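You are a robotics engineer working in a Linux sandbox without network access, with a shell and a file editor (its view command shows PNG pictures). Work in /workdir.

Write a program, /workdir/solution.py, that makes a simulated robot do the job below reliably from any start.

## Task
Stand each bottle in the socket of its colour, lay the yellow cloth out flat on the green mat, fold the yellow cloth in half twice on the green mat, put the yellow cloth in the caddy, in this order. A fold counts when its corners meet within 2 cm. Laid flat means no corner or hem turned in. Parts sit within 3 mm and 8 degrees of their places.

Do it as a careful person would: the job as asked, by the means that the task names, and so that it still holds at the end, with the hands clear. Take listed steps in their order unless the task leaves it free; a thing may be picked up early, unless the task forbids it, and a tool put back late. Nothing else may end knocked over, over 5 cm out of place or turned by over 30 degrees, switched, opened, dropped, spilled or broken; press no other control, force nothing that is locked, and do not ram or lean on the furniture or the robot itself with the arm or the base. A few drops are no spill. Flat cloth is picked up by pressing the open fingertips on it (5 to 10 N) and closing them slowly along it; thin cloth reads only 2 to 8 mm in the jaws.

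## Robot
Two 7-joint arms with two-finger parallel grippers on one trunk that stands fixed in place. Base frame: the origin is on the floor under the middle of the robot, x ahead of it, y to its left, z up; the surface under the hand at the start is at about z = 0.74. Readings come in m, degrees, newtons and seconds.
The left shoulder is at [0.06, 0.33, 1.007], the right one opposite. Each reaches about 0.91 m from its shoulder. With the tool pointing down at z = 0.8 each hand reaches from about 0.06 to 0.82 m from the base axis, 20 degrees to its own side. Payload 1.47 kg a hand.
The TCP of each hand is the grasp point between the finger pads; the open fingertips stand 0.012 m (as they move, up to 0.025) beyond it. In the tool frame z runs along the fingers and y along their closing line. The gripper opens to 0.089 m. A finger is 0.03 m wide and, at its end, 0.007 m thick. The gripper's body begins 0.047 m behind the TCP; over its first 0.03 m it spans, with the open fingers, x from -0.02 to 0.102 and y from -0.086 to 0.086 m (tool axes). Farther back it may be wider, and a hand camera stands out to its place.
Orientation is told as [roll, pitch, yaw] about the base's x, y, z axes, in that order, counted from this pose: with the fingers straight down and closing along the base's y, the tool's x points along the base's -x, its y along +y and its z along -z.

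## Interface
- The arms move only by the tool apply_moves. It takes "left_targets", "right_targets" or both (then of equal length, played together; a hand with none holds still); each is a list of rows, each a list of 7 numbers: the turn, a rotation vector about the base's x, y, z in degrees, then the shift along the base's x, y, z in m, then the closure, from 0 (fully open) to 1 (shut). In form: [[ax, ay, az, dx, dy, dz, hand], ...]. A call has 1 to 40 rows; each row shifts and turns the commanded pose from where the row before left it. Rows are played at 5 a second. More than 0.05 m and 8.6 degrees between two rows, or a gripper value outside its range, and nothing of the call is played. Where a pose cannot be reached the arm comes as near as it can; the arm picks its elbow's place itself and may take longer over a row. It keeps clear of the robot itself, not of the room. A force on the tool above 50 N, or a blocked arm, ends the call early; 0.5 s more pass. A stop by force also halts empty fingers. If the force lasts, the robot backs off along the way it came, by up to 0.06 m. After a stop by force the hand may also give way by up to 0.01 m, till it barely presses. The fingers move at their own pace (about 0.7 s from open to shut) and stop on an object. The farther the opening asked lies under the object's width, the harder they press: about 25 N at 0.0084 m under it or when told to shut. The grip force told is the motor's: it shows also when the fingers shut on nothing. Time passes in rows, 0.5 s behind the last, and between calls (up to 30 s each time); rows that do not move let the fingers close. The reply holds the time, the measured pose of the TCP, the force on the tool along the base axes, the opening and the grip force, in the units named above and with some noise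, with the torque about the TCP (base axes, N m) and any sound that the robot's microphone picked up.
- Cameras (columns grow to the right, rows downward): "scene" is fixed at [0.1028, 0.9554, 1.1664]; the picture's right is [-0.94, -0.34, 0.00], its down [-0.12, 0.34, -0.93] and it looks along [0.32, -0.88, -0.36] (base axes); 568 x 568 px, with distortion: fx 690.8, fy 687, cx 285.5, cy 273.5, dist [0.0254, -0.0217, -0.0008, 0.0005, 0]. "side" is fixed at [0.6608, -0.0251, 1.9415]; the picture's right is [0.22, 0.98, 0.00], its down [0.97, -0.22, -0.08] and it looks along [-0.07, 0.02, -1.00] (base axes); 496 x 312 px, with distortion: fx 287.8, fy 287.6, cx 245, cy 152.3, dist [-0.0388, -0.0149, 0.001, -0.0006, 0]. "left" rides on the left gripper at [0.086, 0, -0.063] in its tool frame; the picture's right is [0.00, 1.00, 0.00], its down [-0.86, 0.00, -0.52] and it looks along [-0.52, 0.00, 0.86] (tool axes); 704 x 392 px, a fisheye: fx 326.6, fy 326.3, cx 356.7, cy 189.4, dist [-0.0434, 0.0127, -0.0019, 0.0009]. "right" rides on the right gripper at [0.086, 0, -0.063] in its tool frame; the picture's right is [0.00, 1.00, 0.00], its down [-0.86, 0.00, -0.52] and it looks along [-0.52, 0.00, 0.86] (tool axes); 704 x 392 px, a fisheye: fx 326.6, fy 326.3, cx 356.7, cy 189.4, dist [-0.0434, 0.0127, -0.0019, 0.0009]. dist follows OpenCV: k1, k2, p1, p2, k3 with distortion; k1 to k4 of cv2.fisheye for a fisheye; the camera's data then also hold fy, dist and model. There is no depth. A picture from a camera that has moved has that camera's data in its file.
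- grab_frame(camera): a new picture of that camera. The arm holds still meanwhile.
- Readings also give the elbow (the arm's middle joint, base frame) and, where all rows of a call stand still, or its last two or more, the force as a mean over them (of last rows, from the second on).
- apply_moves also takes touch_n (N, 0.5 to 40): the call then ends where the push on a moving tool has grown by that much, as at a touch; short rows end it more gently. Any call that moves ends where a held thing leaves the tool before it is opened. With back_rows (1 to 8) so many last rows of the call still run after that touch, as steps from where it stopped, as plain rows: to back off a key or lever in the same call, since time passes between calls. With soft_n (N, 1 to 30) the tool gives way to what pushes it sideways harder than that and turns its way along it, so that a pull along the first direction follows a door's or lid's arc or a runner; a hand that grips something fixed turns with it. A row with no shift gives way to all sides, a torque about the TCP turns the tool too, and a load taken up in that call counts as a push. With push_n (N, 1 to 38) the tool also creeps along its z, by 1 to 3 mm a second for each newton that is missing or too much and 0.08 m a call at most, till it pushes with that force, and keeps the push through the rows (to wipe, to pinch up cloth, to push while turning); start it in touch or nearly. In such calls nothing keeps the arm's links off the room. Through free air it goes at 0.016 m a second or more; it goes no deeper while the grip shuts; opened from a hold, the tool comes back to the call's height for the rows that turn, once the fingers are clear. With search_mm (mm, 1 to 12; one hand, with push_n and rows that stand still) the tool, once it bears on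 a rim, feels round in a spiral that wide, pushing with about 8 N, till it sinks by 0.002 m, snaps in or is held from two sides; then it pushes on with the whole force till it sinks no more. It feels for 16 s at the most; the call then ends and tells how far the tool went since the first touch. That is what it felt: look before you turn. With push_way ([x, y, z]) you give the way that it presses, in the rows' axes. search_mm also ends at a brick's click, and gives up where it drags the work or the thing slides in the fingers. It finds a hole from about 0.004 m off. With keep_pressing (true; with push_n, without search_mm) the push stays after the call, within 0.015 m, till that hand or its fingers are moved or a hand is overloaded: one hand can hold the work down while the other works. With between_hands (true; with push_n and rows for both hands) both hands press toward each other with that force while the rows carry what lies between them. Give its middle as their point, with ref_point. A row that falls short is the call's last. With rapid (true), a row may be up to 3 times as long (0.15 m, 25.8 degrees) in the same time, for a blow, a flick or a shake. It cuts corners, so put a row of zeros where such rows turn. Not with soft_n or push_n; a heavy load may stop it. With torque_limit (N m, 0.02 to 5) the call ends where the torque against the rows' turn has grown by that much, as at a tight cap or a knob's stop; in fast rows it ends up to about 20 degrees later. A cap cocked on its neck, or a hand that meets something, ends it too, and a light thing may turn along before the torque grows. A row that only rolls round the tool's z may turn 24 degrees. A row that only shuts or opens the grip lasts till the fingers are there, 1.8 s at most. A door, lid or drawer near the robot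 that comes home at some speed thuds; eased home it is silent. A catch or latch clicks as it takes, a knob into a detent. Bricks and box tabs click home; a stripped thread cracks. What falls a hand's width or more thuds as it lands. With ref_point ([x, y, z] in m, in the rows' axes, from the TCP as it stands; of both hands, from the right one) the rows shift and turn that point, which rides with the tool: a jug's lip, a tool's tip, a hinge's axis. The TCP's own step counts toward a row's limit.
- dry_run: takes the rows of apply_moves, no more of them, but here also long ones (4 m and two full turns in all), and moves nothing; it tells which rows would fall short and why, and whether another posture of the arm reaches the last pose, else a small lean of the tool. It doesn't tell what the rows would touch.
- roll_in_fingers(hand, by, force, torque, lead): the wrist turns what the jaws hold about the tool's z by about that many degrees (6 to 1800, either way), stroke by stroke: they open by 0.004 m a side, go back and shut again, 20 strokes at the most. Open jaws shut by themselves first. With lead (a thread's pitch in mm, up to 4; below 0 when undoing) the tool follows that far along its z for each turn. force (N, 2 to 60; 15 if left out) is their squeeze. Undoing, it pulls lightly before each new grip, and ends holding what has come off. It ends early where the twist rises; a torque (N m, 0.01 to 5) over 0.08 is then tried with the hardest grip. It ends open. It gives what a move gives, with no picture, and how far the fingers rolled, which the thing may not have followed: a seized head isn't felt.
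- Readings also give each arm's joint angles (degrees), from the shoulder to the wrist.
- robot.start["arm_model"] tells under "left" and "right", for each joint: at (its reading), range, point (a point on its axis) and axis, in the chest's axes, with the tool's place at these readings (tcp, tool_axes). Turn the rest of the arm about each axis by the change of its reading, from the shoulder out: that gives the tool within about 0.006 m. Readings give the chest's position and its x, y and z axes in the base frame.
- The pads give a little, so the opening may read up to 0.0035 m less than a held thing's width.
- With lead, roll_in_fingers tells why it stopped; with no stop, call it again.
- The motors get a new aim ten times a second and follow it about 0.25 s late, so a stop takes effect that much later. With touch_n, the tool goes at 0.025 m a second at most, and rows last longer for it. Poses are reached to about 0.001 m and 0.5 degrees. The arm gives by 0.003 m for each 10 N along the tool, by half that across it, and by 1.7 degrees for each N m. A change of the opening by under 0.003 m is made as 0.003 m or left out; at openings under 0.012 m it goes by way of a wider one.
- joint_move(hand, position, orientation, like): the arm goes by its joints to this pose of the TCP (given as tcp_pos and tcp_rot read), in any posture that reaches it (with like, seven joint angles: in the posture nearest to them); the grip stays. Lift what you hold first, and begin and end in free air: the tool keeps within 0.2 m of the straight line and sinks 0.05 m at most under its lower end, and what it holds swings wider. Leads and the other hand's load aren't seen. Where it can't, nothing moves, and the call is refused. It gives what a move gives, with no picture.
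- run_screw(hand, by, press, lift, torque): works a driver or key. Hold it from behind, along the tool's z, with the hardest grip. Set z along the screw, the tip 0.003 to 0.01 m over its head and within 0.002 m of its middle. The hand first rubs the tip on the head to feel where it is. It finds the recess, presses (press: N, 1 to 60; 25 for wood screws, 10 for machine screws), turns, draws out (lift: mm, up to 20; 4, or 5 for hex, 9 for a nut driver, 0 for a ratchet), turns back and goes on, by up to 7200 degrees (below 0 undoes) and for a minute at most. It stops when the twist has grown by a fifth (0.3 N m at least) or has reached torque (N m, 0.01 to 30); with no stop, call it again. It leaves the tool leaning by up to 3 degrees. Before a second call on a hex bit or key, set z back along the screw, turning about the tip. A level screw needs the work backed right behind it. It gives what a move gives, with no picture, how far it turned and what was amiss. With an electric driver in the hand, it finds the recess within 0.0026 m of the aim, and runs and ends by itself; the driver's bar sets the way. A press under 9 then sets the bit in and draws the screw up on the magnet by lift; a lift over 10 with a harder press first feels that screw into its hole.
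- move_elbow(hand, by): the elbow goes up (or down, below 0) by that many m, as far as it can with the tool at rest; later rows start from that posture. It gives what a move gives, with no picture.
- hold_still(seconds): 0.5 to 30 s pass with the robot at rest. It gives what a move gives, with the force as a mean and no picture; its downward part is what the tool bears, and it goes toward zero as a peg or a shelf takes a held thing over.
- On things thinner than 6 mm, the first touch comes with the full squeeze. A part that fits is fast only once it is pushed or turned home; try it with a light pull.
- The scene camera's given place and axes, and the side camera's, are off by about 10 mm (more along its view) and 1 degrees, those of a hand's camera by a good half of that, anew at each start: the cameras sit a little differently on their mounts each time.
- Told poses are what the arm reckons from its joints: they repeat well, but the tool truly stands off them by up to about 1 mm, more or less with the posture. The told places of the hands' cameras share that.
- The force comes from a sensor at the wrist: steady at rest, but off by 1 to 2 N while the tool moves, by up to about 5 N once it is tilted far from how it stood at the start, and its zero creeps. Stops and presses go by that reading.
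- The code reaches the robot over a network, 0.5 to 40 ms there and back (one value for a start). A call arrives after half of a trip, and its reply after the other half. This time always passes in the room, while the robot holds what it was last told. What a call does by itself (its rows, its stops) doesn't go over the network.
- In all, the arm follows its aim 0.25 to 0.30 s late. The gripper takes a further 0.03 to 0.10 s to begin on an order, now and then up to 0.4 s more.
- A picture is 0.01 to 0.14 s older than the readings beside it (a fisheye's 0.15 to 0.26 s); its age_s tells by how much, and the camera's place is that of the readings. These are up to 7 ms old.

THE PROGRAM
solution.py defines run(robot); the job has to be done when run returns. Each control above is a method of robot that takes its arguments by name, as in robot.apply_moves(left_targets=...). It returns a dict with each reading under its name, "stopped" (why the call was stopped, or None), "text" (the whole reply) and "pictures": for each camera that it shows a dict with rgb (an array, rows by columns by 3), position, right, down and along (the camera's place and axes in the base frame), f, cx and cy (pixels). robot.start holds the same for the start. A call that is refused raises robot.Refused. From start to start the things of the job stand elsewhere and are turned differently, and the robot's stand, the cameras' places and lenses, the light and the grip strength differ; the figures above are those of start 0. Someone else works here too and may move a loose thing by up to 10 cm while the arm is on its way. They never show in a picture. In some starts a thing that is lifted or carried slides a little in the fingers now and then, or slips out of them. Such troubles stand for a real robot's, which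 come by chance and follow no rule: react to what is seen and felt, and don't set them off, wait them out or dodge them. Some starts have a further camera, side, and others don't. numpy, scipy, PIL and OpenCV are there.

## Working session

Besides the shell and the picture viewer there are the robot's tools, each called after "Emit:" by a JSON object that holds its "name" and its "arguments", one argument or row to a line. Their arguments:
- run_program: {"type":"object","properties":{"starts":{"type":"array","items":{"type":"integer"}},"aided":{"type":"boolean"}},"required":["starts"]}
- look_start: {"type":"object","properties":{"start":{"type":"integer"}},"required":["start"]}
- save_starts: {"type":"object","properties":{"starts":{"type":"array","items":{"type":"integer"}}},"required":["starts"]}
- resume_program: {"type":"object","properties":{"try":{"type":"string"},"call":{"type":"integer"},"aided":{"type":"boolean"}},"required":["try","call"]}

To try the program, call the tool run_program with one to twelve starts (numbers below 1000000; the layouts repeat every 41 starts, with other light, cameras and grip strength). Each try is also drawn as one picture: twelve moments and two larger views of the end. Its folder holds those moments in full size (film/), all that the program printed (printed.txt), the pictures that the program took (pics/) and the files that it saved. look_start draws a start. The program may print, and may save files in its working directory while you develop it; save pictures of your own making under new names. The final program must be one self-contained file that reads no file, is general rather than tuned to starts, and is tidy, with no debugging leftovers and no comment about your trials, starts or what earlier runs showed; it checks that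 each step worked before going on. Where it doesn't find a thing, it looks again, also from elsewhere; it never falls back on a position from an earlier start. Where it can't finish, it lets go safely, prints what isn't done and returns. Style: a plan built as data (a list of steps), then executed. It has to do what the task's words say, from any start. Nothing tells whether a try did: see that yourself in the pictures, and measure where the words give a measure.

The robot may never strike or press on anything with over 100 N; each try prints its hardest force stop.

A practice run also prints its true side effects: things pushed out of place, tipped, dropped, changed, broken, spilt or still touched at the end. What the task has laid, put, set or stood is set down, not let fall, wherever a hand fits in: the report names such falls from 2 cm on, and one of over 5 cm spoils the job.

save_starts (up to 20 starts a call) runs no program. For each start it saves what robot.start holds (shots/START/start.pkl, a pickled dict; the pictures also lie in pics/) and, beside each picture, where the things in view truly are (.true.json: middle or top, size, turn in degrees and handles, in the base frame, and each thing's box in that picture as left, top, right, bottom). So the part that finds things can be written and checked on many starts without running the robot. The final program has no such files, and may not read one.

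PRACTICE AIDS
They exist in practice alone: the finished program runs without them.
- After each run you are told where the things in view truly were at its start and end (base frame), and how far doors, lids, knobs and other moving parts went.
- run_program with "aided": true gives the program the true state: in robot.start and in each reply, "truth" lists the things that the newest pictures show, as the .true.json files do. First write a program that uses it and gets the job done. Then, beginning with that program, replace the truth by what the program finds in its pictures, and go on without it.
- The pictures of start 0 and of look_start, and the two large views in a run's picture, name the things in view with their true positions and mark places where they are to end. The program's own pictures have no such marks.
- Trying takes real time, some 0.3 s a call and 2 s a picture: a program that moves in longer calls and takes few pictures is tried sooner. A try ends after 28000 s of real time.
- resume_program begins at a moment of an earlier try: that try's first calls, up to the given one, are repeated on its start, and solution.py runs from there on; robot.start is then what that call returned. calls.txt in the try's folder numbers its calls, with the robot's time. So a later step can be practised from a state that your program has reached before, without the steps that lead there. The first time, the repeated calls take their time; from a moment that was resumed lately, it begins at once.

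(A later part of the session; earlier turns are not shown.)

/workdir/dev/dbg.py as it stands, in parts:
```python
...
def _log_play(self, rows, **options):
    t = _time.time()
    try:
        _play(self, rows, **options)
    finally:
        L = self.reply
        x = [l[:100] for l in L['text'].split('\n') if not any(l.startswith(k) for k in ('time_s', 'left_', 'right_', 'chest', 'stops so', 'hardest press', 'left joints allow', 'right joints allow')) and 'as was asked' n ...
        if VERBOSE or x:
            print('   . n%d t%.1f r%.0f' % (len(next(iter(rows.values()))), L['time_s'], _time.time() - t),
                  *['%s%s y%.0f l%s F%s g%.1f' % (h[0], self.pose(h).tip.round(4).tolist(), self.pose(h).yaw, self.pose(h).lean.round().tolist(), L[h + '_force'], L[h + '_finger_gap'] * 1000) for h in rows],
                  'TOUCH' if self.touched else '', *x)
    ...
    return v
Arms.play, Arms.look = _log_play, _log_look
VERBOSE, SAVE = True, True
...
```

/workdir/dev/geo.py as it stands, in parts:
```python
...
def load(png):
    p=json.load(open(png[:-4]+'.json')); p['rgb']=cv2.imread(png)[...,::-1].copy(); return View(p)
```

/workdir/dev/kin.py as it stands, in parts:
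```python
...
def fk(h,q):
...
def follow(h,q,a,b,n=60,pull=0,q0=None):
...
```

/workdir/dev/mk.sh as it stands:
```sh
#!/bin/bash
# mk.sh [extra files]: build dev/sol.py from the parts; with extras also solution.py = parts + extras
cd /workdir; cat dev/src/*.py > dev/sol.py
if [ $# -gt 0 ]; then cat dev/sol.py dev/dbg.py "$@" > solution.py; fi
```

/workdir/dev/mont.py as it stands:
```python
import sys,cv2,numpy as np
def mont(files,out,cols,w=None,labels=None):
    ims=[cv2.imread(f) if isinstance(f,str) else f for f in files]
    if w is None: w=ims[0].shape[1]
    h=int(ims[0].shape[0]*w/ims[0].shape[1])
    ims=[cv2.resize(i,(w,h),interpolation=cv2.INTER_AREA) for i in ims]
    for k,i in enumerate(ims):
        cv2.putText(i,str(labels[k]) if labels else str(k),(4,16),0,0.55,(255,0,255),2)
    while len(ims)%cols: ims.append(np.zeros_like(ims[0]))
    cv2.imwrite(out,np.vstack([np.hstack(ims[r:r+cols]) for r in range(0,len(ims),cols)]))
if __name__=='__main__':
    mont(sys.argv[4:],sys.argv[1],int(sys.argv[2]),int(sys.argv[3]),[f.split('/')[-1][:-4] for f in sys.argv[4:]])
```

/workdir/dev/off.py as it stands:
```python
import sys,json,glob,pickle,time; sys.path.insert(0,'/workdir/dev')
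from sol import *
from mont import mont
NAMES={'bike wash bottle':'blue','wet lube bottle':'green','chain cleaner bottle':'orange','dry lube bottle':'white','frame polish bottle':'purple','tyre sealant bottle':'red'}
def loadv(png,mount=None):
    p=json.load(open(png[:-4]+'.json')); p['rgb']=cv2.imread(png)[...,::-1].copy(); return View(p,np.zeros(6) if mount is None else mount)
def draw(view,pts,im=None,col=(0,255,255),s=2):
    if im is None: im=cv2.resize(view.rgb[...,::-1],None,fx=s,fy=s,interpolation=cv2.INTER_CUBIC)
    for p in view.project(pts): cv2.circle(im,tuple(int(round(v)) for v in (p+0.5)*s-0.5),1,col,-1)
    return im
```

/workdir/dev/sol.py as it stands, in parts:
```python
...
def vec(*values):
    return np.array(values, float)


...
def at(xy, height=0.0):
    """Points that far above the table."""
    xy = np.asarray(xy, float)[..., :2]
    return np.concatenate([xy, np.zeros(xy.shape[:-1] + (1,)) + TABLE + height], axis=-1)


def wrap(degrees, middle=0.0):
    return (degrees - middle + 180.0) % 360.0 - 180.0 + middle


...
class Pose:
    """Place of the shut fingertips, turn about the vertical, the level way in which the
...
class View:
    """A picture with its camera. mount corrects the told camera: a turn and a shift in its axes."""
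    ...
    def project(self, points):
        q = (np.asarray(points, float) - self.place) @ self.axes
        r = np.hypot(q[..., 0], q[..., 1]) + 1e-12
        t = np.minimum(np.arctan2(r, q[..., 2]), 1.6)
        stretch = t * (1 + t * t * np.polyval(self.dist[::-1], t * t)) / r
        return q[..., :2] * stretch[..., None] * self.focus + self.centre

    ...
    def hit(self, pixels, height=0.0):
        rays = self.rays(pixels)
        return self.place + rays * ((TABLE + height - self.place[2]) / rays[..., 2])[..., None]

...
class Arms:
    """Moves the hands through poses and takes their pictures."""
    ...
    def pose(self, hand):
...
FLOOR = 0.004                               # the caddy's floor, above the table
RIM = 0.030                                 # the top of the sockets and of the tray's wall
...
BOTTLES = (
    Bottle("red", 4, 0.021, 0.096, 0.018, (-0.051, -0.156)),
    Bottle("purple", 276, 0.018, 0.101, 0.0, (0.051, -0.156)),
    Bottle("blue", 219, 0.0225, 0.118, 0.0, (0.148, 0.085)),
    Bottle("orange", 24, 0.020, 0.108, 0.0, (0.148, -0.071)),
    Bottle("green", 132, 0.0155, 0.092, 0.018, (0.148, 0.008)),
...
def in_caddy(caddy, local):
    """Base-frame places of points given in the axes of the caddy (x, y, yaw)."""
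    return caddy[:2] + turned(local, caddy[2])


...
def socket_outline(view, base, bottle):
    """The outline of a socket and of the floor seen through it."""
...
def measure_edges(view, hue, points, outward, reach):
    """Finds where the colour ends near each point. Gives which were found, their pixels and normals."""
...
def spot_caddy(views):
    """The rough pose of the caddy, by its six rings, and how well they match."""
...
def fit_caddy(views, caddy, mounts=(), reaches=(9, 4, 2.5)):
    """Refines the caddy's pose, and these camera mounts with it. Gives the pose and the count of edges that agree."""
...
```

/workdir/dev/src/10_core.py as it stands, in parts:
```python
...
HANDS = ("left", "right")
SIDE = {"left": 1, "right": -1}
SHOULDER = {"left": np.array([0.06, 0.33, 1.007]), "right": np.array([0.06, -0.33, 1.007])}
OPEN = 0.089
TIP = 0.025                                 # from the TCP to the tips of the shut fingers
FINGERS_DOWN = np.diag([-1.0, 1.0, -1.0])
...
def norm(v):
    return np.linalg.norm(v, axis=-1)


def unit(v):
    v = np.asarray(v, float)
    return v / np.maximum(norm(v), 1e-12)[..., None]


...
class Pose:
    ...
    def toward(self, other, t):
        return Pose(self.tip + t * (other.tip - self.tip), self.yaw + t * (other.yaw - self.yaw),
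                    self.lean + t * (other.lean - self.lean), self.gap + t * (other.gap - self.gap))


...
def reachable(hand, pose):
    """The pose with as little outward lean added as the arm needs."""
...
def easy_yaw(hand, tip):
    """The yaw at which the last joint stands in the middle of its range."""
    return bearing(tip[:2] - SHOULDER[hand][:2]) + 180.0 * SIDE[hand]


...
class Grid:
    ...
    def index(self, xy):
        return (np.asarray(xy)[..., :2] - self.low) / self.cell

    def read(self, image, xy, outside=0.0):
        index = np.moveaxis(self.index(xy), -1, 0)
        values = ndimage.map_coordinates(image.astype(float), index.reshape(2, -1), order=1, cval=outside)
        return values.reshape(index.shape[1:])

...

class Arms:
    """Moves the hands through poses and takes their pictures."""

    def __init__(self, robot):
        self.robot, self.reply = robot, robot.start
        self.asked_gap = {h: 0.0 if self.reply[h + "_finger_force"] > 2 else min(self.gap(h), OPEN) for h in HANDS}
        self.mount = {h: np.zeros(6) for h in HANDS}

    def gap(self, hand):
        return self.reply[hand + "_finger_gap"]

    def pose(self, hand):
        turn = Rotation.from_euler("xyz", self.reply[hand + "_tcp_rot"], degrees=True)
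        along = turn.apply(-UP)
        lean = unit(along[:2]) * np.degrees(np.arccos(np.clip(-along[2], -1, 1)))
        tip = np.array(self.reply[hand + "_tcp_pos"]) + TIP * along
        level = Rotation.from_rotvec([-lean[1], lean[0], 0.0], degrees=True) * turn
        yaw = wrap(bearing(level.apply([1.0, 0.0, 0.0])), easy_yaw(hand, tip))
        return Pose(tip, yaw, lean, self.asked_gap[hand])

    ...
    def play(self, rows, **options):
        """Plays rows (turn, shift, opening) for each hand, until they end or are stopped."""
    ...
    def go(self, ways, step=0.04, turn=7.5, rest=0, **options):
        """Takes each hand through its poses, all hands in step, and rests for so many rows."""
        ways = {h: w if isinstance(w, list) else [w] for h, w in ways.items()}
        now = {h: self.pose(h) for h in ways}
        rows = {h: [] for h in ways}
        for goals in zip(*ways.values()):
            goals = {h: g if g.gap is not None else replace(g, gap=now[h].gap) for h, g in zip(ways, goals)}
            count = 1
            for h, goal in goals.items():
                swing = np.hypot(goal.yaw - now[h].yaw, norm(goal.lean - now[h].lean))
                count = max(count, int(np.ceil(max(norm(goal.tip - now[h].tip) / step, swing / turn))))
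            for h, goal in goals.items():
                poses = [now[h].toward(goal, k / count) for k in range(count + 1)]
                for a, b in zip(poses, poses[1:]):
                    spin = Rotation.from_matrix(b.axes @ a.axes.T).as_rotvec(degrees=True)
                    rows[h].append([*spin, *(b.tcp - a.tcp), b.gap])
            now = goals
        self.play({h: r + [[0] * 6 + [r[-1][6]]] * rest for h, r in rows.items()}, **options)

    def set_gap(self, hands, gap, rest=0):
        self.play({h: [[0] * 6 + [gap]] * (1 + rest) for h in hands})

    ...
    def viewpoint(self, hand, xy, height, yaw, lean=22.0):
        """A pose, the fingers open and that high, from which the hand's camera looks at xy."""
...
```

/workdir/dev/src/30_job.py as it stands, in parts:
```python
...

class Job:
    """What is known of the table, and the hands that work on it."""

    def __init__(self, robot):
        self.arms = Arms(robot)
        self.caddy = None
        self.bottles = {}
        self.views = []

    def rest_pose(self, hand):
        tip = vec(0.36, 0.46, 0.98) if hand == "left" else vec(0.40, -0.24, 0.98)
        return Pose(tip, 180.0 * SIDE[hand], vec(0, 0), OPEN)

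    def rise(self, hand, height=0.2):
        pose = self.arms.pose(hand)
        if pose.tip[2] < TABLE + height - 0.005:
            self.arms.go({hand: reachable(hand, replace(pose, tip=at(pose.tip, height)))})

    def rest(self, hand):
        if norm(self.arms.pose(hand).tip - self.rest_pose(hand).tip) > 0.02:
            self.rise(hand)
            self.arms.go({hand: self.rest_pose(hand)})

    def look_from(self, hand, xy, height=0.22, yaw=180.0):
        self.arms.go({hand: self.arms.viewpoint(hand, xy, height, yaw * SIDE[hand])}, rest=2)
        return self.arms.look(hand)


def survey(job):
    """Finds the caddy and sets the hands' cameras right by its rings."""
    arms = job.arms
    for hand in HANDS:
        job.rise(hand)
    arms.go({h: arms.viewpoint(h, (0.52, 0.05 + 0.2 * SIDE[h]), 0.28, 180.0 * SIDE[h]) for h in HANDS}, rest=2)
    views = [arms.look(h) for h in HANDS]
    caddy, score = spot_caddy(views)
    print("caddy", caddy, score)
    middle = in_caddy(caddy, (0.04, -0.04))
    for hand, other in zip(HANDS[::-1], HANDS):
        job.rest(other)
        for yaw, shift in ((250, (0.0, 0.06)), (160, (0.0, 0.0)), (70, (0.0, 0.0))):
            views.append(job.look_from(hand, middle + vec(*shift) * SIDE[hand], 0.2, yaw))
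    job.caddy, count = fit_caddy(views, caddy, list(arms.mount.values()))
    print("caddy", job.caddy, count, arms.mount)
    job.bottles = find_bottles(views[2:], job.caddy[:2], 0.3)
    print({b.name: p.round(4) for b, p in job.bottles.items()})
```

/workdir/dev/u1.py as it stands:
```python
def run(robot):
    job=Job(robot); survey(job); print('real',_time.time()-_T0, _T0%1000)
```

```bash
cd /workdir/dev; cat > a4.py <<'E'
from kin import *
np.set_printoptions(suppress=True,precision=3,linewidth=200)
def show(n,q):
    p,R,P,A=fk('right',q); print(n,np.round(q),'tcp',p,'j4',P[3],'ax4',A[3],'j6',P[5],'ax6',A[5],'ax5',A[4])
show('a',[13.6,-32,-7.7,129.1,-4,83,-172.5])
for s,tip,yaw,l in ((20,(0.5241,-0.0453,0.9553),-106,(-5,14)),(8,(0.5444,-0.0289,0.9521),-101,(-5,15))):
    st=pickle.load(open('/workdir/runs/031_start%d/v005.pkl'%s,'rb'))['state']
    A=Arms.__new__(Arms); A.reply=st; A.asked_gap={'right':0.089}
    show(' pre',st['right_joint angles'])
    q,e=follow('right',st['right_joint angles'],A.pose('right'),Pose(vec(*tip),yaw,vec(*l),0.089)); show(s,q)
for s in (2,8,20,0,4,38,28,32,6,30):
    show('start%d'%s,pickle.load(open('/workdir/shots/%d/start.pkl'%s,'rb'))['right_joint angles'])
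v=loadv('/workdir/runs/004_start1/pics/003_left.png'); print(v.hit(np.array([[91,75],[84,110],[80,150.]])))
E
python3 a4.py
```

```text
a [  14.  -32.   -8.  129.   -4.   83. -172.] tcp [ 0.375 -0.312  1.069] j4 [-0.046 -0.363  1.283] ax4 [-0.123  0.99   0.071] j6 [ 0.301 -0.322  1.316] ax6 [-0.132  0.991  0.002] ax5 [ 0.983  0.131 -0.127]
 pre [-15.  56.  73.  74. -33.  74. -61.] tcp [0.594 0.033 0.963] j4 [ 0.316 -0.346  1.158] ax4 [-0.442  0.419  0.793] j6 [ 0.575 -0.109  1.178] ax6 [-0.733  0.595  0.329] ax5 [ 0.607  0.791 -0.08 ]
20 [-38.  37.  79. 100. -23.  68. -28.] tcp [ 0.526 -0.051  0.979] j4 [ 0.236 -0.401  1.237] ax4 [-0.513  0.629  0.585] j6 [ 0.494 -0.164  1.209] ax6 [-0.706  0.669  0.23 ] ax5 [ 0.62   0.742 -0.254]
 pre [-15.  66.  85.  69. -47.  82. -57.] tcp [0.606 0.025 0.963] j4 [ 0.334 -0.351  1.122] ax4 [-0.368  0.197  0.909] j6 [ 0.592 -0.12   1.176] ax6 [-0.775  0.545  0.32 ] ax5 [0.592 0.803 0.066]
8 [-34.  55.  88.  93. -42.  77. -23.] tcp [ 0.547 -0.035  0.976] j4 [ 0.288 -0.419  1.176] ax4 [-0.466  0.347  0.814] j6 [ 0.525 -0.161  1.201] ax6 [-0.821  0.529  0.216] ax5 [ 0.53   0.846 -0.057]
start2 [  22.  -31.    4.  137.    2.   74. -155.] tcp [ 0.345 -0.185  1.016] j4 [-0.04  -0.367  1.285] ax4 [-0.429  0.903 -0.036] j6 [ 0.277 -0.217  1.263] ax6 [-0.42   0.908  0.001] ax5 [ 0.871  0.403 -0.281]
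start8 [  20.  -33.    4.  140.    2.   73. -157.] tcp [ 0.339 -0.196  1.009] j4 [-0.052 -0.367  1.28 ] ax4 [-0.405  0.914 -0.041] j6 [ 0.269 -0.226  1.256] ax6 [-0.393  0.919  0.   ] ax5 [ 0.88   0.377 -0.288]
start20 [  33.  -25.   -2.  122.   -1.   83. -149.] tcp [ 0.361 -0.154  1.084] j4 [-0.004 -0.374  1.294] ax4 [-0.517  0.856  0.016] j6 [ 0.296 -0.194  1.331] ax6 [-0.518  0.855  0.001] ax5 [ 0.849  0.515 -0.119]
start0 [  51.   -9.  -35.  120.   -6.   68. -162.] tcp [ 0.484 -0.225  0.999] j4 [ 0.081 -0.352  1.303] ax4 [-0.28   0.956  0.09 ] j6 [ 0.412 -0.249  1.245] ax6 [-0.316  0.949  0.   ] ax5 [ 0.879  0.293 -0.377]
start4 [  20.  -25.   -3.  126.   -1.   79. -163.] tcp [ 0.398 -0.236  1.059] j4 [-0.01  -0.359  1.295] ax4 [-0.287  0.957  0.025] j6 [ 0.326 -0.258  1.306] ax6 [-0.292  0.956  0.001] ax5 [ 0.939  0.287 -0.19 ]
start38 [  20.  -22.   -2.  120.   -1.   82. -162.] tcp [ 0.407 -0.22   1.082] j4 [ 0.003 -0.353  1.298] ax4 [-0.313  0.95   0.014] j6 [ 0.335 -0.244  1.328] ax6 [-0.315  0.949 -0.001] ax5 [ 0.94   0.312 -0.136]
start28 [  20.  -26.   -4.  124.   -2.   82. -163.] tcp [ 0.395 -0.241  1.076] j4 [-0.014 -0.361  1.294] ax4 [-0.284  0.958  0.031] j6 [ 0.322 -0.263  1.323] ax6 [-0.288  0.957 -0.002] ax5 [ 0.948  0.286 -0.138]
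start32 [  58.  -21.  -50.  119.  -16.   75. -165.] tcp [ 0.473 -0.327  1.03 ] j4 [ 0.055 -0.413  1.293] ax4 [-0.171  0.947  0.272] j6 [ 0.4   -0.346  1.276] ax6 [-0.252  0.968 -0.001] ax5 [ 0.935  0.243 -0.257]
start6 [-54. -48.  40. 125.  28.  94. 158.] tcp [ 0.37  -0.279  1.082] j4 [-0.025 -0.156  1.233] ax4 [ 0.37   0.798 -0.476] j6 [ 0.299 -0.249  1.329] ax6 [0.38  0.925 0.   ] ax5 [ 0.922 -0.379  0.081]
start30 [-52. -31.  43. 131.  22.  74. 160.] tcp [ 0.424 -0.33   1.005] j4 [ 0.014 -0.214  1.277] ax4 [ 0.216  0.91  -0.354] j6 [ 0.352 -0.304  1.251] ax6 [0.337 0.942 0.001] ax5 [ 0.905 -0.323 -0.278]
[[ 0.265 -0.492  0.74 ]
 [ 0.321 -0.502  0.74 ]
 [ 0.385 -0.51   0.74 ]]
```

```bash
cd /workdir/dev; python3 - <<'E'
s=open('src/10_core.py').read()
s=s.replace('''class Arms:
    """Moves''','''class Chain:
    """An arm's joints, to foresee which postures a way of the hand leads through."""

    def __init__(self, model, chest):
        self.zero, self.range = np.array(model["at"]), np.array(model["range"])
        self.points, self.lines = np.array(model["point"]) + chest, unit(model["axis"])
        self.tcp, self.axes = np.array(model["tcp"]) + chest, np.array(model["tool_axes"]).T

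    def solve(self, angles):
        """The TCP, the tool's axes, the Jacobian, and how far the elbow's housing stands to the right."""
        turn, shift, points, lines = np.eye(3), np.zeros(3), [], []
        for point, line, angle in zip(self.points, self.lines, np.radians(angles - self.zero)):
            points.append(turn @ point + shift)
            lines.append(turn @ line)
            turn = turn @ cv2.Rodrigues(line * angle)[0]
            shift = points[-1] - turn @ point
        tcp = turn @ self.tcp + shift
        jacobian = np.hstack([np.cross(lines, tcp - np.array(points)), lines]).T
        return tcp, turn @ self.axes, jacobian, 0.095 * lines[3][1] - points[3][1]

    def track(self, angles, tcp, axes):
        for _ in range(2):
            here, turn, jacobian, _ = self.solve(angles)
            miss = np.append(tcp - here, cv2.Rodrigues(axes @ turn.T)[0])
            angles = angles + np.degrees(jacobian.T @ np.linalg.solve(jacobian @ jacobian.T + 1e-5 * np.eye(6), miss))
        return angles

    def swivels(self, angles, count=12):
        """Other postures for the same pose of the tool, the nearest first."""
        tcp, axes, jacobian, _ = self.solve(angles)
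        ends = [(angles, sign * np.linalg.svd(jacobian)[2][-1]) for sign in (1, -1)]
        for _ in range(count):
            for k, (angles, way) in enumerate(ends):
                free = np.linalg.svd(self.solve(angles)[2])[2][-1]
                way = free * np.sign(free @ way)
                ends[k] = (self.track(angles + 12 * way, tcp, axes), way)
                yield ends[k][0]

    def strain(self, angles, frames, elbow_room):
        """Above 0 where these frames of the tool lead to a joint's end or swing the elbow out too far."""
        worst = -1.0
        for frame in frames:
            angles = self.track(angles, *frame)
            beyond = np.maximum(angles - self.range[:, 1], self.range[:, 0] - angles).max()
            worst = max(worst, self.solve(angles)[3] - elbow_room, 0.002 * (beyond + 6))
        return worst


def between(start, goal, count):
    goal = replace(goal, gap=start.gap) if goal.gap is None else goal
    return [start.toward(goal, k / count) for k in range(1, count + 1)]


def rows_needed(start, goal, step, turn):
    swing = np.hypot(goal.yaw - start.yaw, norm(goal.lean - start.lean))
    return max(1, int(np.ceil(max(norm(goal.tip - start.tip) / step, swing / turn))))


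class Arms:
    """Moves''')
s=s.replace('''        self.mount = {h: np.zeros(6) for h in HANDS}
''','''        self.mount = {h: np.zeros(6) for h in HANDS}
        self.chain = {h: Chain(robot.start["arm_model"][h], robot.start["chest position"]) for h in HANDS}

    def angles(self, hand):
        return np.array(self.reply[hand + "_joint angles"])
''')
s=s.replace('''easy_yaw(hand, tip))
        return''','''easy_yaw(hand, tip) + SIDE[hand] * self.angles(hand)[6])
        return''')
a=s.index('        now = {h: self.pose(h) for h in ways}'); b=s.index('        self.play({h: r + [[0] * 6')
s=s[:a]+'''        paths = {h: [self.pose(h)] for h in ways}
        for goals in zip(*ways.values()):
            count = max(rows_needed(paths[h][-1], goal, step, turn) for h, goal in zip(ways, goals))
            for h, goal in zip(ways, goals):
                paths[h] += between(paths[h][-1], goal, count)
        rows = {h: [[*Rotation.from_matrix(b.axes @ a.axes.T).as_rotvec(degrees=True), *(b.tcp - a.tcp), b.gap]
                    for a, b in zip(path, path[1:])] for h, path in paths.items()}
'''+s[b:]
s=s.replace('''    def set_gap(self''','''    def tuck(self, hand, way):
        """In free air: swings the elbow to where it stays tucked in all along that way."""
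        chain, path = self.chain[hand], [self.pose(hand)]
        for goal in way:
            path += between(path[-1], goal, rows_needed(path[-1], goal, 0.06, 15))
        frames = [(pose.tcp, pose.axes) for pose in path]
        now = chain.strain(self.angles(hand), frames, ELBOW_ROOM[hand])
        if now <= 0:
            return
        best = (now - 0.005, None)
        for angles in chain.swivels(self.angles(hand)):
            best = min(best, (chain.strain(angles, frames, ELBOW_ROOM[hand]), angles), key=lambda b: b[0])
            if best[0] < -0.015:
                break
        if best[1] is not None:
            self.reply = self.robot.joint_move(hand=hand, position=self.reply[hand + "_tcp_pos"],
                                               orientation=self.reply[hand + "_tcp_rot"], like=best[1].tolist())

    def travel(self, ways, **options):
        """go, for hands that start in free air."""
        for hand, way in ways.items():
            self.tuck(hand, way if isinstance(way, list) else [way])
        self.go(ways, **options)

    def set_gap(self''')
s=s.replace('''OPEN = 0.089
''','''ELBOW_ROOM = {"left": 0.0, "right": 0.42}   # how far to the right of the middle each elbow may stand
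OPEN = 0.089
''')
open('src/10_core.py','w').write(s)
s=open('src/30_job.py').read()
s=s.replace('self.arms.go(','self.arms.travel(').replace('    arms.go({h: arms.viewpoint','    arms.travel({h: arms.viewpoint')
s=s.replace('vec(0.40, -0.24, 0.98)','vec(0.46, -0.29, 0.98)')
s=s.replace('''        self.arms.travel({hand: self.arms.viewpoint(hand, xy, height, yaw * SIDE[hand])}, rest=2)
''','''        pose = self.arms.viewpoint(hand, xy, height, yaw * SIDE[hand])
        pose.tip[1] = np.clip(pose.tip[1], *OWN_SIDE[hand])
        self.arms.travel({hand: reachable(hand, pose)}, rest=2)
''')
s=s.replace('''class Job:''','''OWN_SIDE = {"left": (0.0, 0.6), "right": (-0.3, 0.15)}     # the y's at which a hand clears the resting one


class Job:''')
open('src/30_job.py','w').write(s)
s=open('dbg.py').read()
s=s.replace("Arms.play, Arms.look =","""_tuck = Arms.tuck
def _log_tuck(self, hand, way):
    q = self.angles(hand); t = _time.time(); t0 = self.reply['time_s']
    _tuck(self, hand, way)
    if VERBOSE and self.reply['time_s'] != t0:
        print('   . tuck', hand, q.round().tolist(), self.angles(hand).round().tolist(), 'bulge %.3f' % self.chain[hand].solve(self.angles(hand))[3], 't%.1f r%.0f' % (self.reply['time_s'], _time.time() - t), self.reply['stopped'] or '')
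Arms.tuck = _log_tuck
Arms.play, Arms.look =""")
s=s.replace("'%s%s y%.0f l%s F%s g%.1f' % (h[0],","'%s%s y%.0f l%s F%s g%.1f b%.2f' % (h[0],").replace("L[h + '_finger_gap'] * 1000) for","L[h + '_finger_gap'] * 1000, self.chain[h].solve(self.angles(h))[3]) for")
s+='''
import sys as _sys
class _Quiet:
    """sends everything to log.txt; only lines that start with # are printed"""
    def __init__(self): self.f = open('log.txt', 'w'); self.out = _sys.stdout; self.line = ''
    def write(self, s):
        self.f.write(s); self.f.flush(); self.line += s
        while '\\n' in self.line:
            l, self.line = self.line.split('\\n', 1)
            if l.startswith('#'): self.out.write(l + '\\n'); self.out.flush()
    def flush(self): pass
_sys.stdout = _Quiet()
np.set_printoptions(suppress=True, precision=4, linewidth=200)
'''
open('dbg.py','w').write(s)
E
cd ..; dev/mk.sh dev/u1.py
```

```text
(no output)
```

Emit:
{"name": "run_program", "arguments": {
  "starts": [6,8,19,20,44],
  "aided": true
}}

```text
start 6: the program ran to its end; ended at 33 s after 17 calls; force stops 0; side effects: none; picture: runs/032_start6/film.png
truly, at the start (base frame, m): bike wash bottle middle [0.368, -0.117, 0.803], turned -110.0 degrees; wet lube bottle middle [0.36, -0.039, 0.799], turned -97.0 degrees; chain cleaner bottle middle [0.37, 0.035, 0.798], turned -84.0 degrees; dry lube bottle middle [0.472, 0.037, 0.799], turned -70.0 degrees; frame polish bottle middle [0.465, -0.035, 0.794], turned -70.0 degrees; tyre sealant bottle middle [0.474, -0.115, 0.801], turned -70.0 degrees; yellow cloth middle [0.531, 0.331, 0.758], its own corners [[0.533, 0.182, 0.741], [0.571, 0.325, 0.743], [0.43, 0.447, 0.741], [0.621, 0.321, 0.741]], 31% lying open; green mat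 top [0.56, 0.125, 0.74], turned -90.0 degrees; caddy top [0.425, -0.041, 0.744], turned -90.0 degrees; folded red jersey middle [0.455, -0.375, 0.771], turned -89.0 degrees; care caddy middle [0.46, -0.075, 0.755], turned -90.0 degrees; folded red jersey middle [0.465, -0.37, 0.75], turned -91.0 degrees
truly, at the end (base frame, m): bike wash bottle middle [0.368, -0.117, 0.803], turned -110.0 degrees; wet lube bottle middle [0.36, -0.039, 0.799], turned -97.0 degrees; chain cleaner bottle middle [0.37, 0.035, 0.798], turned -84.0 degrees; dry lube bottle middle [0.472, 0.037, 0.799], turned -70.0 degrees; frame polish bottle middle [0.465, -0.035, 0.794], turned -70.0 degrees; tyre sealant bottle middle [0.474, -0.115, 0.801], turned -70.0 degrees; yellow cloth middle [0.531, 0.331, 0.758], its own corners [[0.533, 0.182, 0.741], [0.571, 0.325, 0.743], [0.43, 0.447, 0.741], [0.621, 0.321, 0.741]], 31% lying open; green mat top [0.56, 0.125, 0.74], turned -90.0 degrees; caddy top [0.425, -0.041, 0.744], turned -90.0 degrees; care caddy middle [0.46, -0.075, 0.755], turned -90.0 degrees; folded red jersey middle [0.455, -0.375, 0.771], turned -89.0 degrees; folded red jersey middle [0.465, -0.37, 0.75], turned -91.0 degrees

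start 8: the program ran to its end; ended at 37 s after 19 calls; force stops 0; side effects: none; picture: runs/032_start8/film.png
truly, at the start (base frame, m): bike wash bottle middle [0.695, 0.085, 0.803], turned 70.0 degrees; wet lube bottle middle [0.703, 0.007, 0.799], turned 82.0 degrees; chain cleaner bottle middle [0.692, -0.067, 0.798], turned 95.0 degrees; dry lube bottle middle [0.59, -0.068, 0.799], turned 109.0 degrees; frame polish bottle middle [0.598, 0.004, 0.794], turned 109.0 degrees; tyre sealant bottle middle [0.589, 0.084, 0.801], turned 109.0 degrees; yellow cloth middle [0.545, 0.326, 0.759], its own corners [[0.574, 0.204, 0.741], [0.572, 0.33, 0.741], [0.437, 0.42, 0.741], [0.65, 0.355, 0.741]], 31% lying open; green mat top [0.61, 0.125, 0.74], turned -90.0 degrees; caddy top [0.638, 0.01, 0.744], turned 89.0 degrees; folded red jersey middle [0.505, -0.374, 0.771], turned -89.0 degrees; folded red jersey middle [0.515, -0.37, 0.75], turned -91.0 degrees; care caddy middle [0.603, 0.044, 0.755], turned 89.0 degrees
truly, at the end (base frame, m): bike wash bottle middle [0.695, 0.085, 0.803], turned 70.0 degrees; wet lube bottle middle [0.703, 0.007, 0.799], turned 82.0 degrees; chain cleaner bottle middle [0.692, -0.067, 0.798], turned 95.0 degrees; dry lube bottle middle [0.59, -0.068, 0.799], turned 109.0 degrees; frame polish bottle middle [0.598, 0.004, 0.794], turned 109.0 degrees; tyre sealant bottle middle [0.589, 0.084, 0.801], turned 109.0 degrees; yellow cloth middle [0.545, 0.326, 0.759], its own corners [[0.574, 0.204, 0.741], [0.572, 0.33, 0.741], [0.437, 0.42, 0.741], [0.65, 0.355, 0.741]], 31% lying open; green mat top [0.61, 0.125, 0.74], turned -90.0 degrees; caddy top [0.638, 0.01, 0.744], turned 89.0 degrees;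 care caddy middle [0.603, 0.044, 0.755], turned 89.0 degrees; folded red jersey middle [0.505, -0.374, 0.771], turned -89.0 degrees; folded red jersey middle [0.515, -0.37, 0.75], turned -91.0 degrees; red junior jersey middle [0.823, 0.35, 0.772], its own corners (two of the hem, then the upper outer ends) [[0.744, 0.345, 0.741], [0.816, 0.354, 0.741], [0.872, 0.251, 0.741], [0.768, 0.427, 0.741]], the middle of its top edge [0.907, 0.327, 0.745], 21% lying open; pedal leaflet middle [1.024, 0.015, 0.873], turned -90.0 degrees

start 19: the program ran to its end; ended at 35 s after 19 calls; force stops 0; side effects: none; picture: runs/032_start19/film.png
truly, at the start (base frame, m): bike wash bottle middle [0.318, -0.217, 0.803], turned -110.0 degrees; wet lube bottle middle [0.31, -0.139, 0.799], turned -97.0 degrees; chain cleaner bottle middle [0.32, -0.065, 0.798], turned -84.0 degrees; dry lube bottle middle [0.422, -0.063, 0.799], turned -70.0 degrees; frame polish bottle middle [0.415, -0.135, 0.794], turned -70.0 degrees; tyre sealant bottle middle [0.424, -0.215, 0.801], turned -70.0 degrees; yellow cloth middle [0.449, 0.246, 0.758], its own corners [[0.466, 0.093, 0.743], [0.447, 0.229, 0.741], [0.354, 0.35, 0.741], [0.551, 0.264, 0.741]], 31% lying open; green mat top [0.51, 0.025, 0.74], turned -90.0 degrees; caddy top [0.375, -0.141, 0.744], turned -90.0 degrees; folded red jersey middle [0.405, -0.475, 0.771], turned -89.0 degrees; folded red jersey middle [0.415, -0.471, 0.75], turned -91.0 degrees; care caddy middle [0.41, -0.175, 0.755], turned -90.0 degrees; red junior jersey middle [0.723, 0.249, 0.772], its own corners (two of the hem, then the upper outer ends) [[0.644, 0.245, 0.741], [0.716, 0.253, 0.741], [0.772, 0.151, 0.741],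 [0.668, 0.326, 0.741]], the middle of its top edge [0.807, 0.227, 0.745], 21% lying open
truly, at the end (base frame, m): bike wash bottle middle [0.318, -0.217, 0.803], turned -110.0 degrees; wet lube bottle middle [0.31, -0.139, 0.799], turned -97.0 degrees; chain cleaner bottle middle [0.32, -0.065, 0.798], turned -84.0 degrees; dry lube bottle middle [0.422, -0.063, 0.799], turned -70.0 degrees; frame polish bottle middle [0.415, -0.135, 0.794], turned -70.0 degrees; tyre sealant bottle middle [0.424, -0.215, 0.801], turned -70.0 degrees; yellow cloth middle [0.449, 0.246, 0.758], its own corners [[0.466, 0.093, 0.743], [0.447, 0.229, 0.741], [0.354, 0.35, 0.741], [0.551, 0.264, 0.741]], 31% lying open; green mat top [0.51, 0.025, 0.74], turned -90.0 degrees; caddy top [0.375, -0.141, 0.744], turned -90.0 degrees; care caddy middle [0.41, -0.175, 0.755], turned -90.0 degrees; folded red jersey middle [0.405, -0.475, 0.771], turned -89.0 degrees; folded red jersey middle [0.415, -0.471, 0.75], turned -91.0 degrees; red junior jersey middle [0.723, 0.249, 0.772], its own corners (two of the hem, then the upper outer ends) [[0.644, 0.245, 0.741], [0.716, 0.253, 0.741], [0.772, 0.151, 0.741], [0.668, 0.326, 0.741]], the middle of its top edge [0.807, 0.227, 0.745], 21% lying open

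start 20: the program ran to its end; ended at 35 s after 19 calls; force stops 0; side effects: none; picture: runs/032_start20/film.png
truly, at the start (base frame, m): bike wash bottle middle [0.538, 0.152, 0.803], turned 164.0 degrees; wet lube bottle middle [0.615, 0.165, 0.799], turned 177.0 degrees; chain cleaner bottle middle [0.69, 0.16, 0.798], turned -170.0 degrees; dry lube bottle middle [0.699, 0.059, 0.799], turned -156.0 degrees; frame polish bottle middle [0.626, 0.061, 0.794], turned -156.0 degrees; tyre sealant bottle middle [0.547, 0.047, 0.801], turned -156.0 degrees; yellow cloth middle [0.544, 0.33, 0.76], its own corners [[0.581, 0.218, 0.741], [0.575, 0.329, 0.741], [0.422, 0.417, 0.741], [0.648, 0.344, 0.741]], 31% lying open; green mat top [0.61, 0.125, 0.74], turned -90.0 degrees; caddy top [0.618, 0.1, 0.744], turned -176.0 degrees; care caddy middle [0.586, 0.063, 0.755], turned -176.0 degrees; folded red jersey middle [0.505, -0.374, 0.771], turned -89.0 degrees; folded red jersey middle [0.515, -0.37, 0.75], turned -91.0 degrees
truly, at the end (base frame, m): bike wash bottle middle [0.538, 0.152, 0.803], turned 164.0 degrees; wet lube bottle middle [0.615, 0.165, 0.799], turned 177.0 degrees; chain cleaner bottle middle [0.69, 0.16, 0.798], turned -170.0 degrees; dry lube bottle middle [0.699, 0.059, 0.799], turned -156.0 degrees; frame polish bottle middle [0.626, 0.061, 0.794], turned -156.0 degrees; tyre sealant bottle middle [0.547, 0.047, 0.801], turned -156.0 degrees; yellow cloth middle [0.544, 0.33, 0.76], its own corners [[0.581, 0.218, 0.741], [0.575, 0.329, 0.741], [0.422, 0.417, 0.741], [0.648, 0.344, 0.741]], 31% lying open; green mat top [0.61, 0.125, 0.74], turned -90.0 degrees; caddy top [0.618, 0.1, 0.744], turned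 -176.0 degrees; care caddy middle [0.586, 0.063, 0.755], turned -176.0 degrees; folded red jersey middle [0.505, -0.374, 0.771], turned -89.0 degrees; folded red jersey middle [0.515, -0.37, 0.75], turned -91.0 degrees; red junior jersey middle [0.823, 0.35, 0.772], its own corners (two of the hem, then the upper outer ends) [[0.744, 0.345, 0.741], [0.816, 0.354, 0.741], [0.872, 0.251, 0.741], [0.768, 0.427, 0.741]], the middle of its top edge [0.907, 0.327, 0.745], 21% lying open

start 44: the program ran to its end; ended at 33 s after 17 calls; force stops 0; side effects: none; picture: runs/032_start44/film.png
truly, at the start (base frame, m): bike wash bottle middle [0.318, -0.117, 0.803], turned -110.0 degrees; wet lube bottle middle [0.31, -0.039, 0.799], turned -97.0 degrees; chain cleaner bottle middle [0.32, 0.035, 0.798], turned -84.0 degrees; dry lube bottle middle [0.422, 0.037, 0.799], turned -70.0 degrees; frame polish bottle middle [0.415, -0.035, 0.794], turned -70.0 degrees; tyre sealant bottle middle [0.424, -0.115, 0.801], turned -70.0 degrees; yellow cloth middle [0.466, 0.319, 0.761], its own corners [[0.502, 0.196, 0.743], [0.498, 0.315, 0.741], [0.348, 0.428, 0.741], [0.551, 0.316, 0.746]], 30% lying open; green mat top [0.51, 0.125, 0.74], turned -90.0 degrees; caddy top [0.375, -0.041, 0.744], turned -90.0 degrees; folded red jersey middle [0.405, -0.375, 0.771], turned -89.0 degrees; folded red jersey middle [0.415, -0.371, 0.75], turned -91.0 degrees; care caddy middle [0.41, -0.075, 0.755], turned -90.0 degrees
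truly, at the end (base frame, m): bike wash bottle middle [0.318, -0.117, 0.803], turned -110.0 degrees; wet lube bottle middle [0.31, -0.039, 0.799], turned -97.0 degrees; chain cleaner bottle middle [0.32, 0.035, 0.798], turned -84.0 degrees; dry lube bottle middle [0.422, 0.037, 0.799], turned -70.0 degrees; frame polish bottle middle [0.415, -0.035, 0.794], turned -70.0 degrees; tyre sealant bottle middle [0.424, -0.115, 0.801], turned -70.0 degrees; yellow cloth middle [0.466, 0.319, 0.761], its own corners [[0.502, 0.196, 0.743], [0.498, 0.315, 0.741], [0.348, 0.428, 0.741], [0.551, 0.316, 0.746]], 30% lying open; green mat top [0.51, 0.125, 0.74], turned -90.0 degrees; caddy top [0.375, -0.041, 0.744], turned -90.0 degrees; care caddy middle [0.41, -0.075, 0.755], turned -90.0 degrees; folded red jersey middle [0.405, -0.375, 0.771], turned -89.0 degrees; folded red jersey middle [0.415, -0.371, 0.75], turned -91.0 degrees
```

```bash
cd /workdir; cut -c1-220 runs/032_start{6,20,44}/log.txt
```

```text
   . n27 t6.0 r4 l[0.5056, 0.2493, 1.0205] y180 l[22.0, 0.0] F[0.2, 0.1, -0.5] g88.8 b-0.24 r[0.5068, -0.1504, 1.0203] y-180 l[22.0, -0.0] F[-0.1, -0.8, -0.7] g88.8 b0.37 
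caddy [ 0.429 -0.041  0.   ] 4.7947893142700195
   . n7 t8.3 r1 l[0.3598, 0.4608, 0.9793] y180 l[-0.0, -0.0] F[-0.5, 0.3, 0.0] g88.8 b-0.26 
   . n12 t11.3 r2 r[0.4623, -0.1228, 0.9397] y-250 l[7.0, -21.0] F[-0.1, -0.5, 0.3] g88.8 b0.39 
   . n15 t14.9 r2 r[0.4508, -0.0875, 0.9395] y-160 l[21.0, 8.0] F[-0.2, -0.9, -0.7] g88.8 b0.38 
   . n15 t18.5 r2 r[0.4752, -0.0996, 0.9399] y-70 l[-8.0, 21.0] F[-0.1, 1.0, 0.3] g88.8 b0.40 
   . n16 t22.3 r2 r[0.4595, -0.2897, 0.9803] y-180 l[-0.0, 0.0] F[-0.3, 0.3, 0.0] g88.8 b0.41 
   . n14 t25.7 r2 l[0.4618, 0.0008, 0.9397] y250 l[7.0, 21.0] F[0.5, -0.1, -0.2] g88.8 b-0.20 
   . n15 t29.3 r5 l[0.4505, -0.0, 0.9406] y160 l[21.0, -8.0] F[-0.1, 0.1, -0.5] g88.8 b-0.23 
   . n15 t32.9 r2 l[0.4764, -0.0, 0.9395] y70 l[-7.0, -20.0] F[-0.3, 0.1, 0.5] g88.8 b-0.22 
caddy [ 0.4244 -0.04    0.2317] 2442 {'left': array([-0.0112,  0.0082, -0.0034, -0.0014,  0.0023, -0.0091]), 'right': array([-0.0033,  0.0096, -0.0135, -0.0067, -0.0001,  0.0127])}
{'red': array([ 0.475 , -0.1157]), 'purple': array([ 0.4656, -0.0336]), 'blue': array([ 0.3675, -0.1167]), 'orange': array([0.3696, 0.0366]), 'green': array([ 0.3592, -0.0381]), 'white': array([0.4725, 0.0391])}
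real 49.785563230514526 386.2695269584656
   . tuck right [33.0, -25.0, -2.0, 122.0, -1.0, 83.0, -149.0] [1.0, -28.0, 22.0, 122.0, 10.0, 84.0, -160.0] bulge 0.399 t1.5 r1 
   . n27 t7.5 r3 l[0.5066, 0.2494, 1.0195] y180 l[22.0, 0.0] F[-0.6, 0.7, 0.2] g88.7 b-0.30 r[0.5074, -0.1487, 1.0197] y-180 l[22.0, 0.0] F[0.2, 0.1, 0.0] g88.7 b0.28 
caddy [  0.621   0.103 273.   ] 4.828503608703613
   . n7 t9.8 r2 l[0.3599, 0.4607, 0.9807] y180 l[0.0, -0.0] F[-0.2, -0.2, 0.4] g88.7 b-0.34 
   . n12 t12.7 r2 r[0.5761, 0.0192, 0.9404] y-250 l[7.0, -21.0] F[0.1, -0.2, -0.1] g88.7 b0.13 
   . n15 t16.3 r2 r[0.5648, 0.055, 0.9402] y-160 l[21.0, 8.0] F[0.2, 0.1, 0.0] g88.7 b0.20 
   . n15 t19.9 r2 r[0.5899, 0.0419, 0.9404] y-70 l[-7.0, 21.0] F[0.2, 0.0, -0.1] g88.7 b0.27 
   . tuck right [-128.0, -38.0, 142.0, 74.0, 45.0, 79.0, -101.0] [-122.0, -42.0, 131.0, 73.0, 53.0, 82.0, -104.0] bulge 0.243 t20.9 r1 
   . n15 t24.6 r2 r[0.4608, -0.29, 0.9803] y-180 l[0.0, 0.0] F[0.1, 0.0, 0.2] g88.7 b0.23 
   . n13 t27.8 r2 l[0.5768, 0.1021, 0.94] y250 l[8.0, 21.0] F[-0.2, -0.1, -0.2] g88.7 b-0.15 
   . n15 t31.4 r2 l[0.5646, 0.0681, 0.9396] y160 l[20.0, -7.0] F[-0.9, 0.7, 0.3] g88.7 b-0.21 
   . n15 t34.9 r2 l[0.5896, 0.0796, 0.9399] y70 l[-8.0, -21.0] F[-0.1, -0.1, -0.2] g88.7 b-0.21 
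caddy [  0.6184   0.1011 273.8687] 2479 {'left': array([ 0.0016, -0.0086,  0.0086,  0.0045,  0.0001, -0.004 ]), 'right': array([-0.0086,  0.0051, -0.0044, -0.004 , -0.0019,  0.0034])}
{'red': array([0.5466, 0.0461]), 'purple': array([0.6279, 0.0606]), 'blue': array([0.5375, 0.1541]), 'orange': array([0.6922, 0.1613]), 'green': array([0.6166, 0.1672]), 'white': array([0.7014, 0.058 ])}
real 40.5029239654541 380.6716787815094
   . n27 t6.0 r3 l[0.5063, 0.25, 1.0194] y180 l[22.0, 0.0] F[-0.2, 0.0, -0.3] g88.8 b-0.23 r[0.5077, -0.1493, 1.0198] y-180 l[22.0, -0.0] F[-0.5, -0.6, 0.4] g88.8 b0.32 
caddy [ 0.378 -0.038  0.   ] 4.734631538391113
   . n7 t8.6 r1 l[0.3598, 0.4598, 0.9798] y180 l[0.0, -0.0] F[0.1, -0.2, -0.4] g88.8 b-0.24 
   . n12 t11.6 r2 r[0.4116, -0.1193, 0.9401] y-250 l[8.0, -21.0] F[0.2, -0.5, 0.1] g88.8 b0.19 
   . n15 t15.3 r2 r[0.3992, -0.085, 0.9395] y-160 l[21.0, 8.0] F[-0.3, -0.1, 0.4] g88.8 b0.34 
   . n15 t18.9 r2 r[0.4251, -0.0966, 0.9403] y-70 l[-7.0, 21.0] F[-0.1, 0.4, -0.1] g88.8 b0.40 
   . n15 t22.6 r2 r[0.4594, -0.2893, 0.9805] y-180 l[0.0, 0.0] F[0.1, 0.0, 0.2] g88.8 b0.39 
   . n14 t26.0 r4 l[0.4108, 0.0002, 0.9403] y250 l[7.0, 20.0] F[-0.4, -0.2, -0.5] g88.8 b-0.23 
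   . n15 t29.7 r2 l[0.4003, 0.0003, 0.9401] y160 l[21.0, -7.0] F[0.0, 0.1, 0.0] g88.8 b-0.23 
   . n15 t33.3 r2 l[0.4248, 0.0002, 0.9398] y70 l[-8.0, -21.0] F[-0.1, 0.2, 0.2] g88.8 b-0.22 
caddy [ 0.3744 -0.0407  0.1803] 2286 {'left': array([ 0.0008, -0.0052, -0.0063,  0.004 , -0.0045,  0.0065]), 'right': array([ 0.0057,  0.0085, -0.0032, -0.0023,  0.0052, -0.0002])}
{'red': array([ 0.4252, -0.1159]), 'purple': array([ 0.4155, -0.0344]), 'blue': array([ 0.3175, -0.117 ]), 'orange': array([0.32 , 0.035]), 'green': array([ 0.31  , -0.0391]), 'white': array([0.4225, 0.0376])}
real 49.04399371147156 388.68103861808777
```

```bash
cd /workdir/dev; cat >> off.py <<'E'
np.set_printoptions(suppress=True,precision=4,linewidth=200)
def loadrun(r,fresh=False):
    M={h:np.zeros(6) for h in HANDS}; vs=[]
    for f in sorted(glob.glob('/workdir/runs/%s/v*.pkl'%r)):
        d=pickle.load(open(f,'rb')); v=View(d['picture'],M[d['hand']] if fresh else d['mount']); v.truth=d['truth']; v.hand=d['hand']; v.state=d['state']; v.t=d['t']; v.name=f[-7:-4]; vs.append(v)
    return vs,M
def tt(truth,name):
    if isinstance(truth,dict): truth=truth.get('things',truth)
    return next((t for t in truth or [] if t['name']==name),None)
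E
cat > a5.py <<'E'
from off import *
import sol
runs=['031_start1','031_start12','031_start18','032_start6','032_start8','032_start19','032_start20','032_start44']
D=[]
for r in runs:
    vs,M=loadrun(r,True); c,_=spot_caddy(vs[:2]); c,n=fit_caddy(vs,c,list(M.values())); D.append((vs,M,c))
# edges with labels
E=[]
for k,(vs,M,c) in enumerate(D):
    for v in vs:
        for i,b in enumerate(BOTTLES):
            base=at(in_caddy(c,b.socket),FLOOR); P,o=socket_outline(v,base,b); f,px,n=measure_edges(v,b.hue,P,o,3)
            rel=P-base; r=norm(rel[:,:2]); E.append((k,v,i,unit(rel[f,:2]),r[f],rel[f,2]/(RIM-FLOOR),r[f]>b.radius+0.004,px[f],n[f]))
def res(x):
    S=x[:12].reshape(6,2); dz,df,ro,ri=x[12:16]; out=[]
    for k,(vs,M,c) in enumerate(D):
        y=x[16+16*k:32+16*k]; M['left'][:]=y[4:10]; M['right'][:]=y[10:]
    for k,v,i,u,r,t,outer,px,n in E:
        y=x[16+16*k:32+16*k]
        P=at(in_caddy(y[:3],S[i])+u*(r+np.where(outer,ro,ri))[:,None],0); P[:,2]+=(FLOOR+df)*(1-t)+t*(RIM+dz)
        out.append(((v.project(P)-px)*n).sum(1)+y[3])
    for k in range(len(D)):
        y=x[16+16*k:32+16*k]; tr=tt(D[k][0][0].truth,'caddy'); out.append(y[4:]/np.tile([0.009]*3+[0.005]*3,2))
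        out.append((y[:2]-tr['top'][:2])/0.0002); out.append([wrap(y[2]-tr['yaw']-90)/(0.01 if tr['yaw']==-90 else 0.3)])
    return np.concatenate(out)
x0=np.concatenate([np.ravel([b.socket for b in BOTTLES]),np.zeros(4)]+[np.r_[c,0,M['left'],M['right']] for vs,M,c in D])
f=least_squares(res,x0,loss='soft_l1',f_scale=0.5,x_scale='jac',max_nfev=12)
x=f.x; print(x[:12].reshape(6,2),x[12:16],np.median(abs(f.fun)))
for k in range(len(D)): print(runs[k],x[16+16*k:32+16*k],tt(D[k][0][0].truth,'caddy')['top'])
E
time python3 a5.py
```

```text
[[-0.0496 -0.154 ]
 [ 0.0504 -0.1539]
 [ 0.145   0.0846]
 [ 0.1453 -0.0694]
 [ 0.1452  0.0086]
 [ 0.1454 -0.1534]] [ 0.0015  0.0008 -0.0005 -0.0009] 0.2823823612904184
031_start1 [ 0.4256 -0.0402  0.06   -0.0028 -0.0036 -0.0007 -0.0043 -0.0022  0.0005  0.006  -0.0066 -0.0068  0.0061 -0.0058  0.0029 -0.0047] [0.425, -0.041, 0.744]
031_start12 [ 0.4086 -0.0338 93.008  -0.0228 -0.0077  0.0041  0.0023  0.0082 -0.0006  0.0041  0.0006  0.0065 -0.0023 -0.0008  0.0011 -0.0086] [0.408, -0.034, 0.744]
031_start18 [ 0.3986  0.0826  9.0032 -0.0064 -0.0077 -0.     -0.0069 -0.0075 -0.0016  0.0007  0.0055  0.012  -0.0113  0.0042  0.0021 -0.0154] [0.399, 0.082, 0.744]
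032_start6 [ 0.4255 -0.0403  0.0063 -0.111  -0.0106  0.0128  0.0007 -0.0026  0.0024 -0.0065 -0.0032  0.0047 -0.0164 -0.0052  0.0003  0.0162] [0.425, -0.041, 0.744]
032_start8 [  0.6378   0.0101 179.2241  -0.0907   0.0141   0.0021  -0.0046   0.0003   0.0033  -0.0038   0.0101  -0.003    0.006    0.0018  -0.001   -0.0047] [0.638, 0.01, 0.744]
032_start19 [ 0.3746 -0.1411 -0.0138 -0.0354 -0.0013 -0.0087 -0.0033 -0.0008 -0.0011  0.0078 -0.0145 -0.0069 -0.0002  0.0016  0.0008 -0.0079] [0.375, -0.141, 0.744]
032_start20 [  0.618    0.0998 273.6175  -0.1222   0.0046  -0.0062   0.0074   0.004    0.0012  -0.0013  -0.0003   0.0015  -0.005   -0.0031   0.0009   0.0061] [0.618, 0.1, 0.744]
032_start44 [ 0.3755 -0.041  -0.0095 -0.0348  0.0012 -0.0008 -0.0024  0.0028 -0.0043  0.0089  0.0041  0.0024 -0.0062 -0.0005  0.0049  0.0033] [0.375, -0.041, 0.744]
real	0m34.790s
user	0m40.158s
sys	0m0.472s
```

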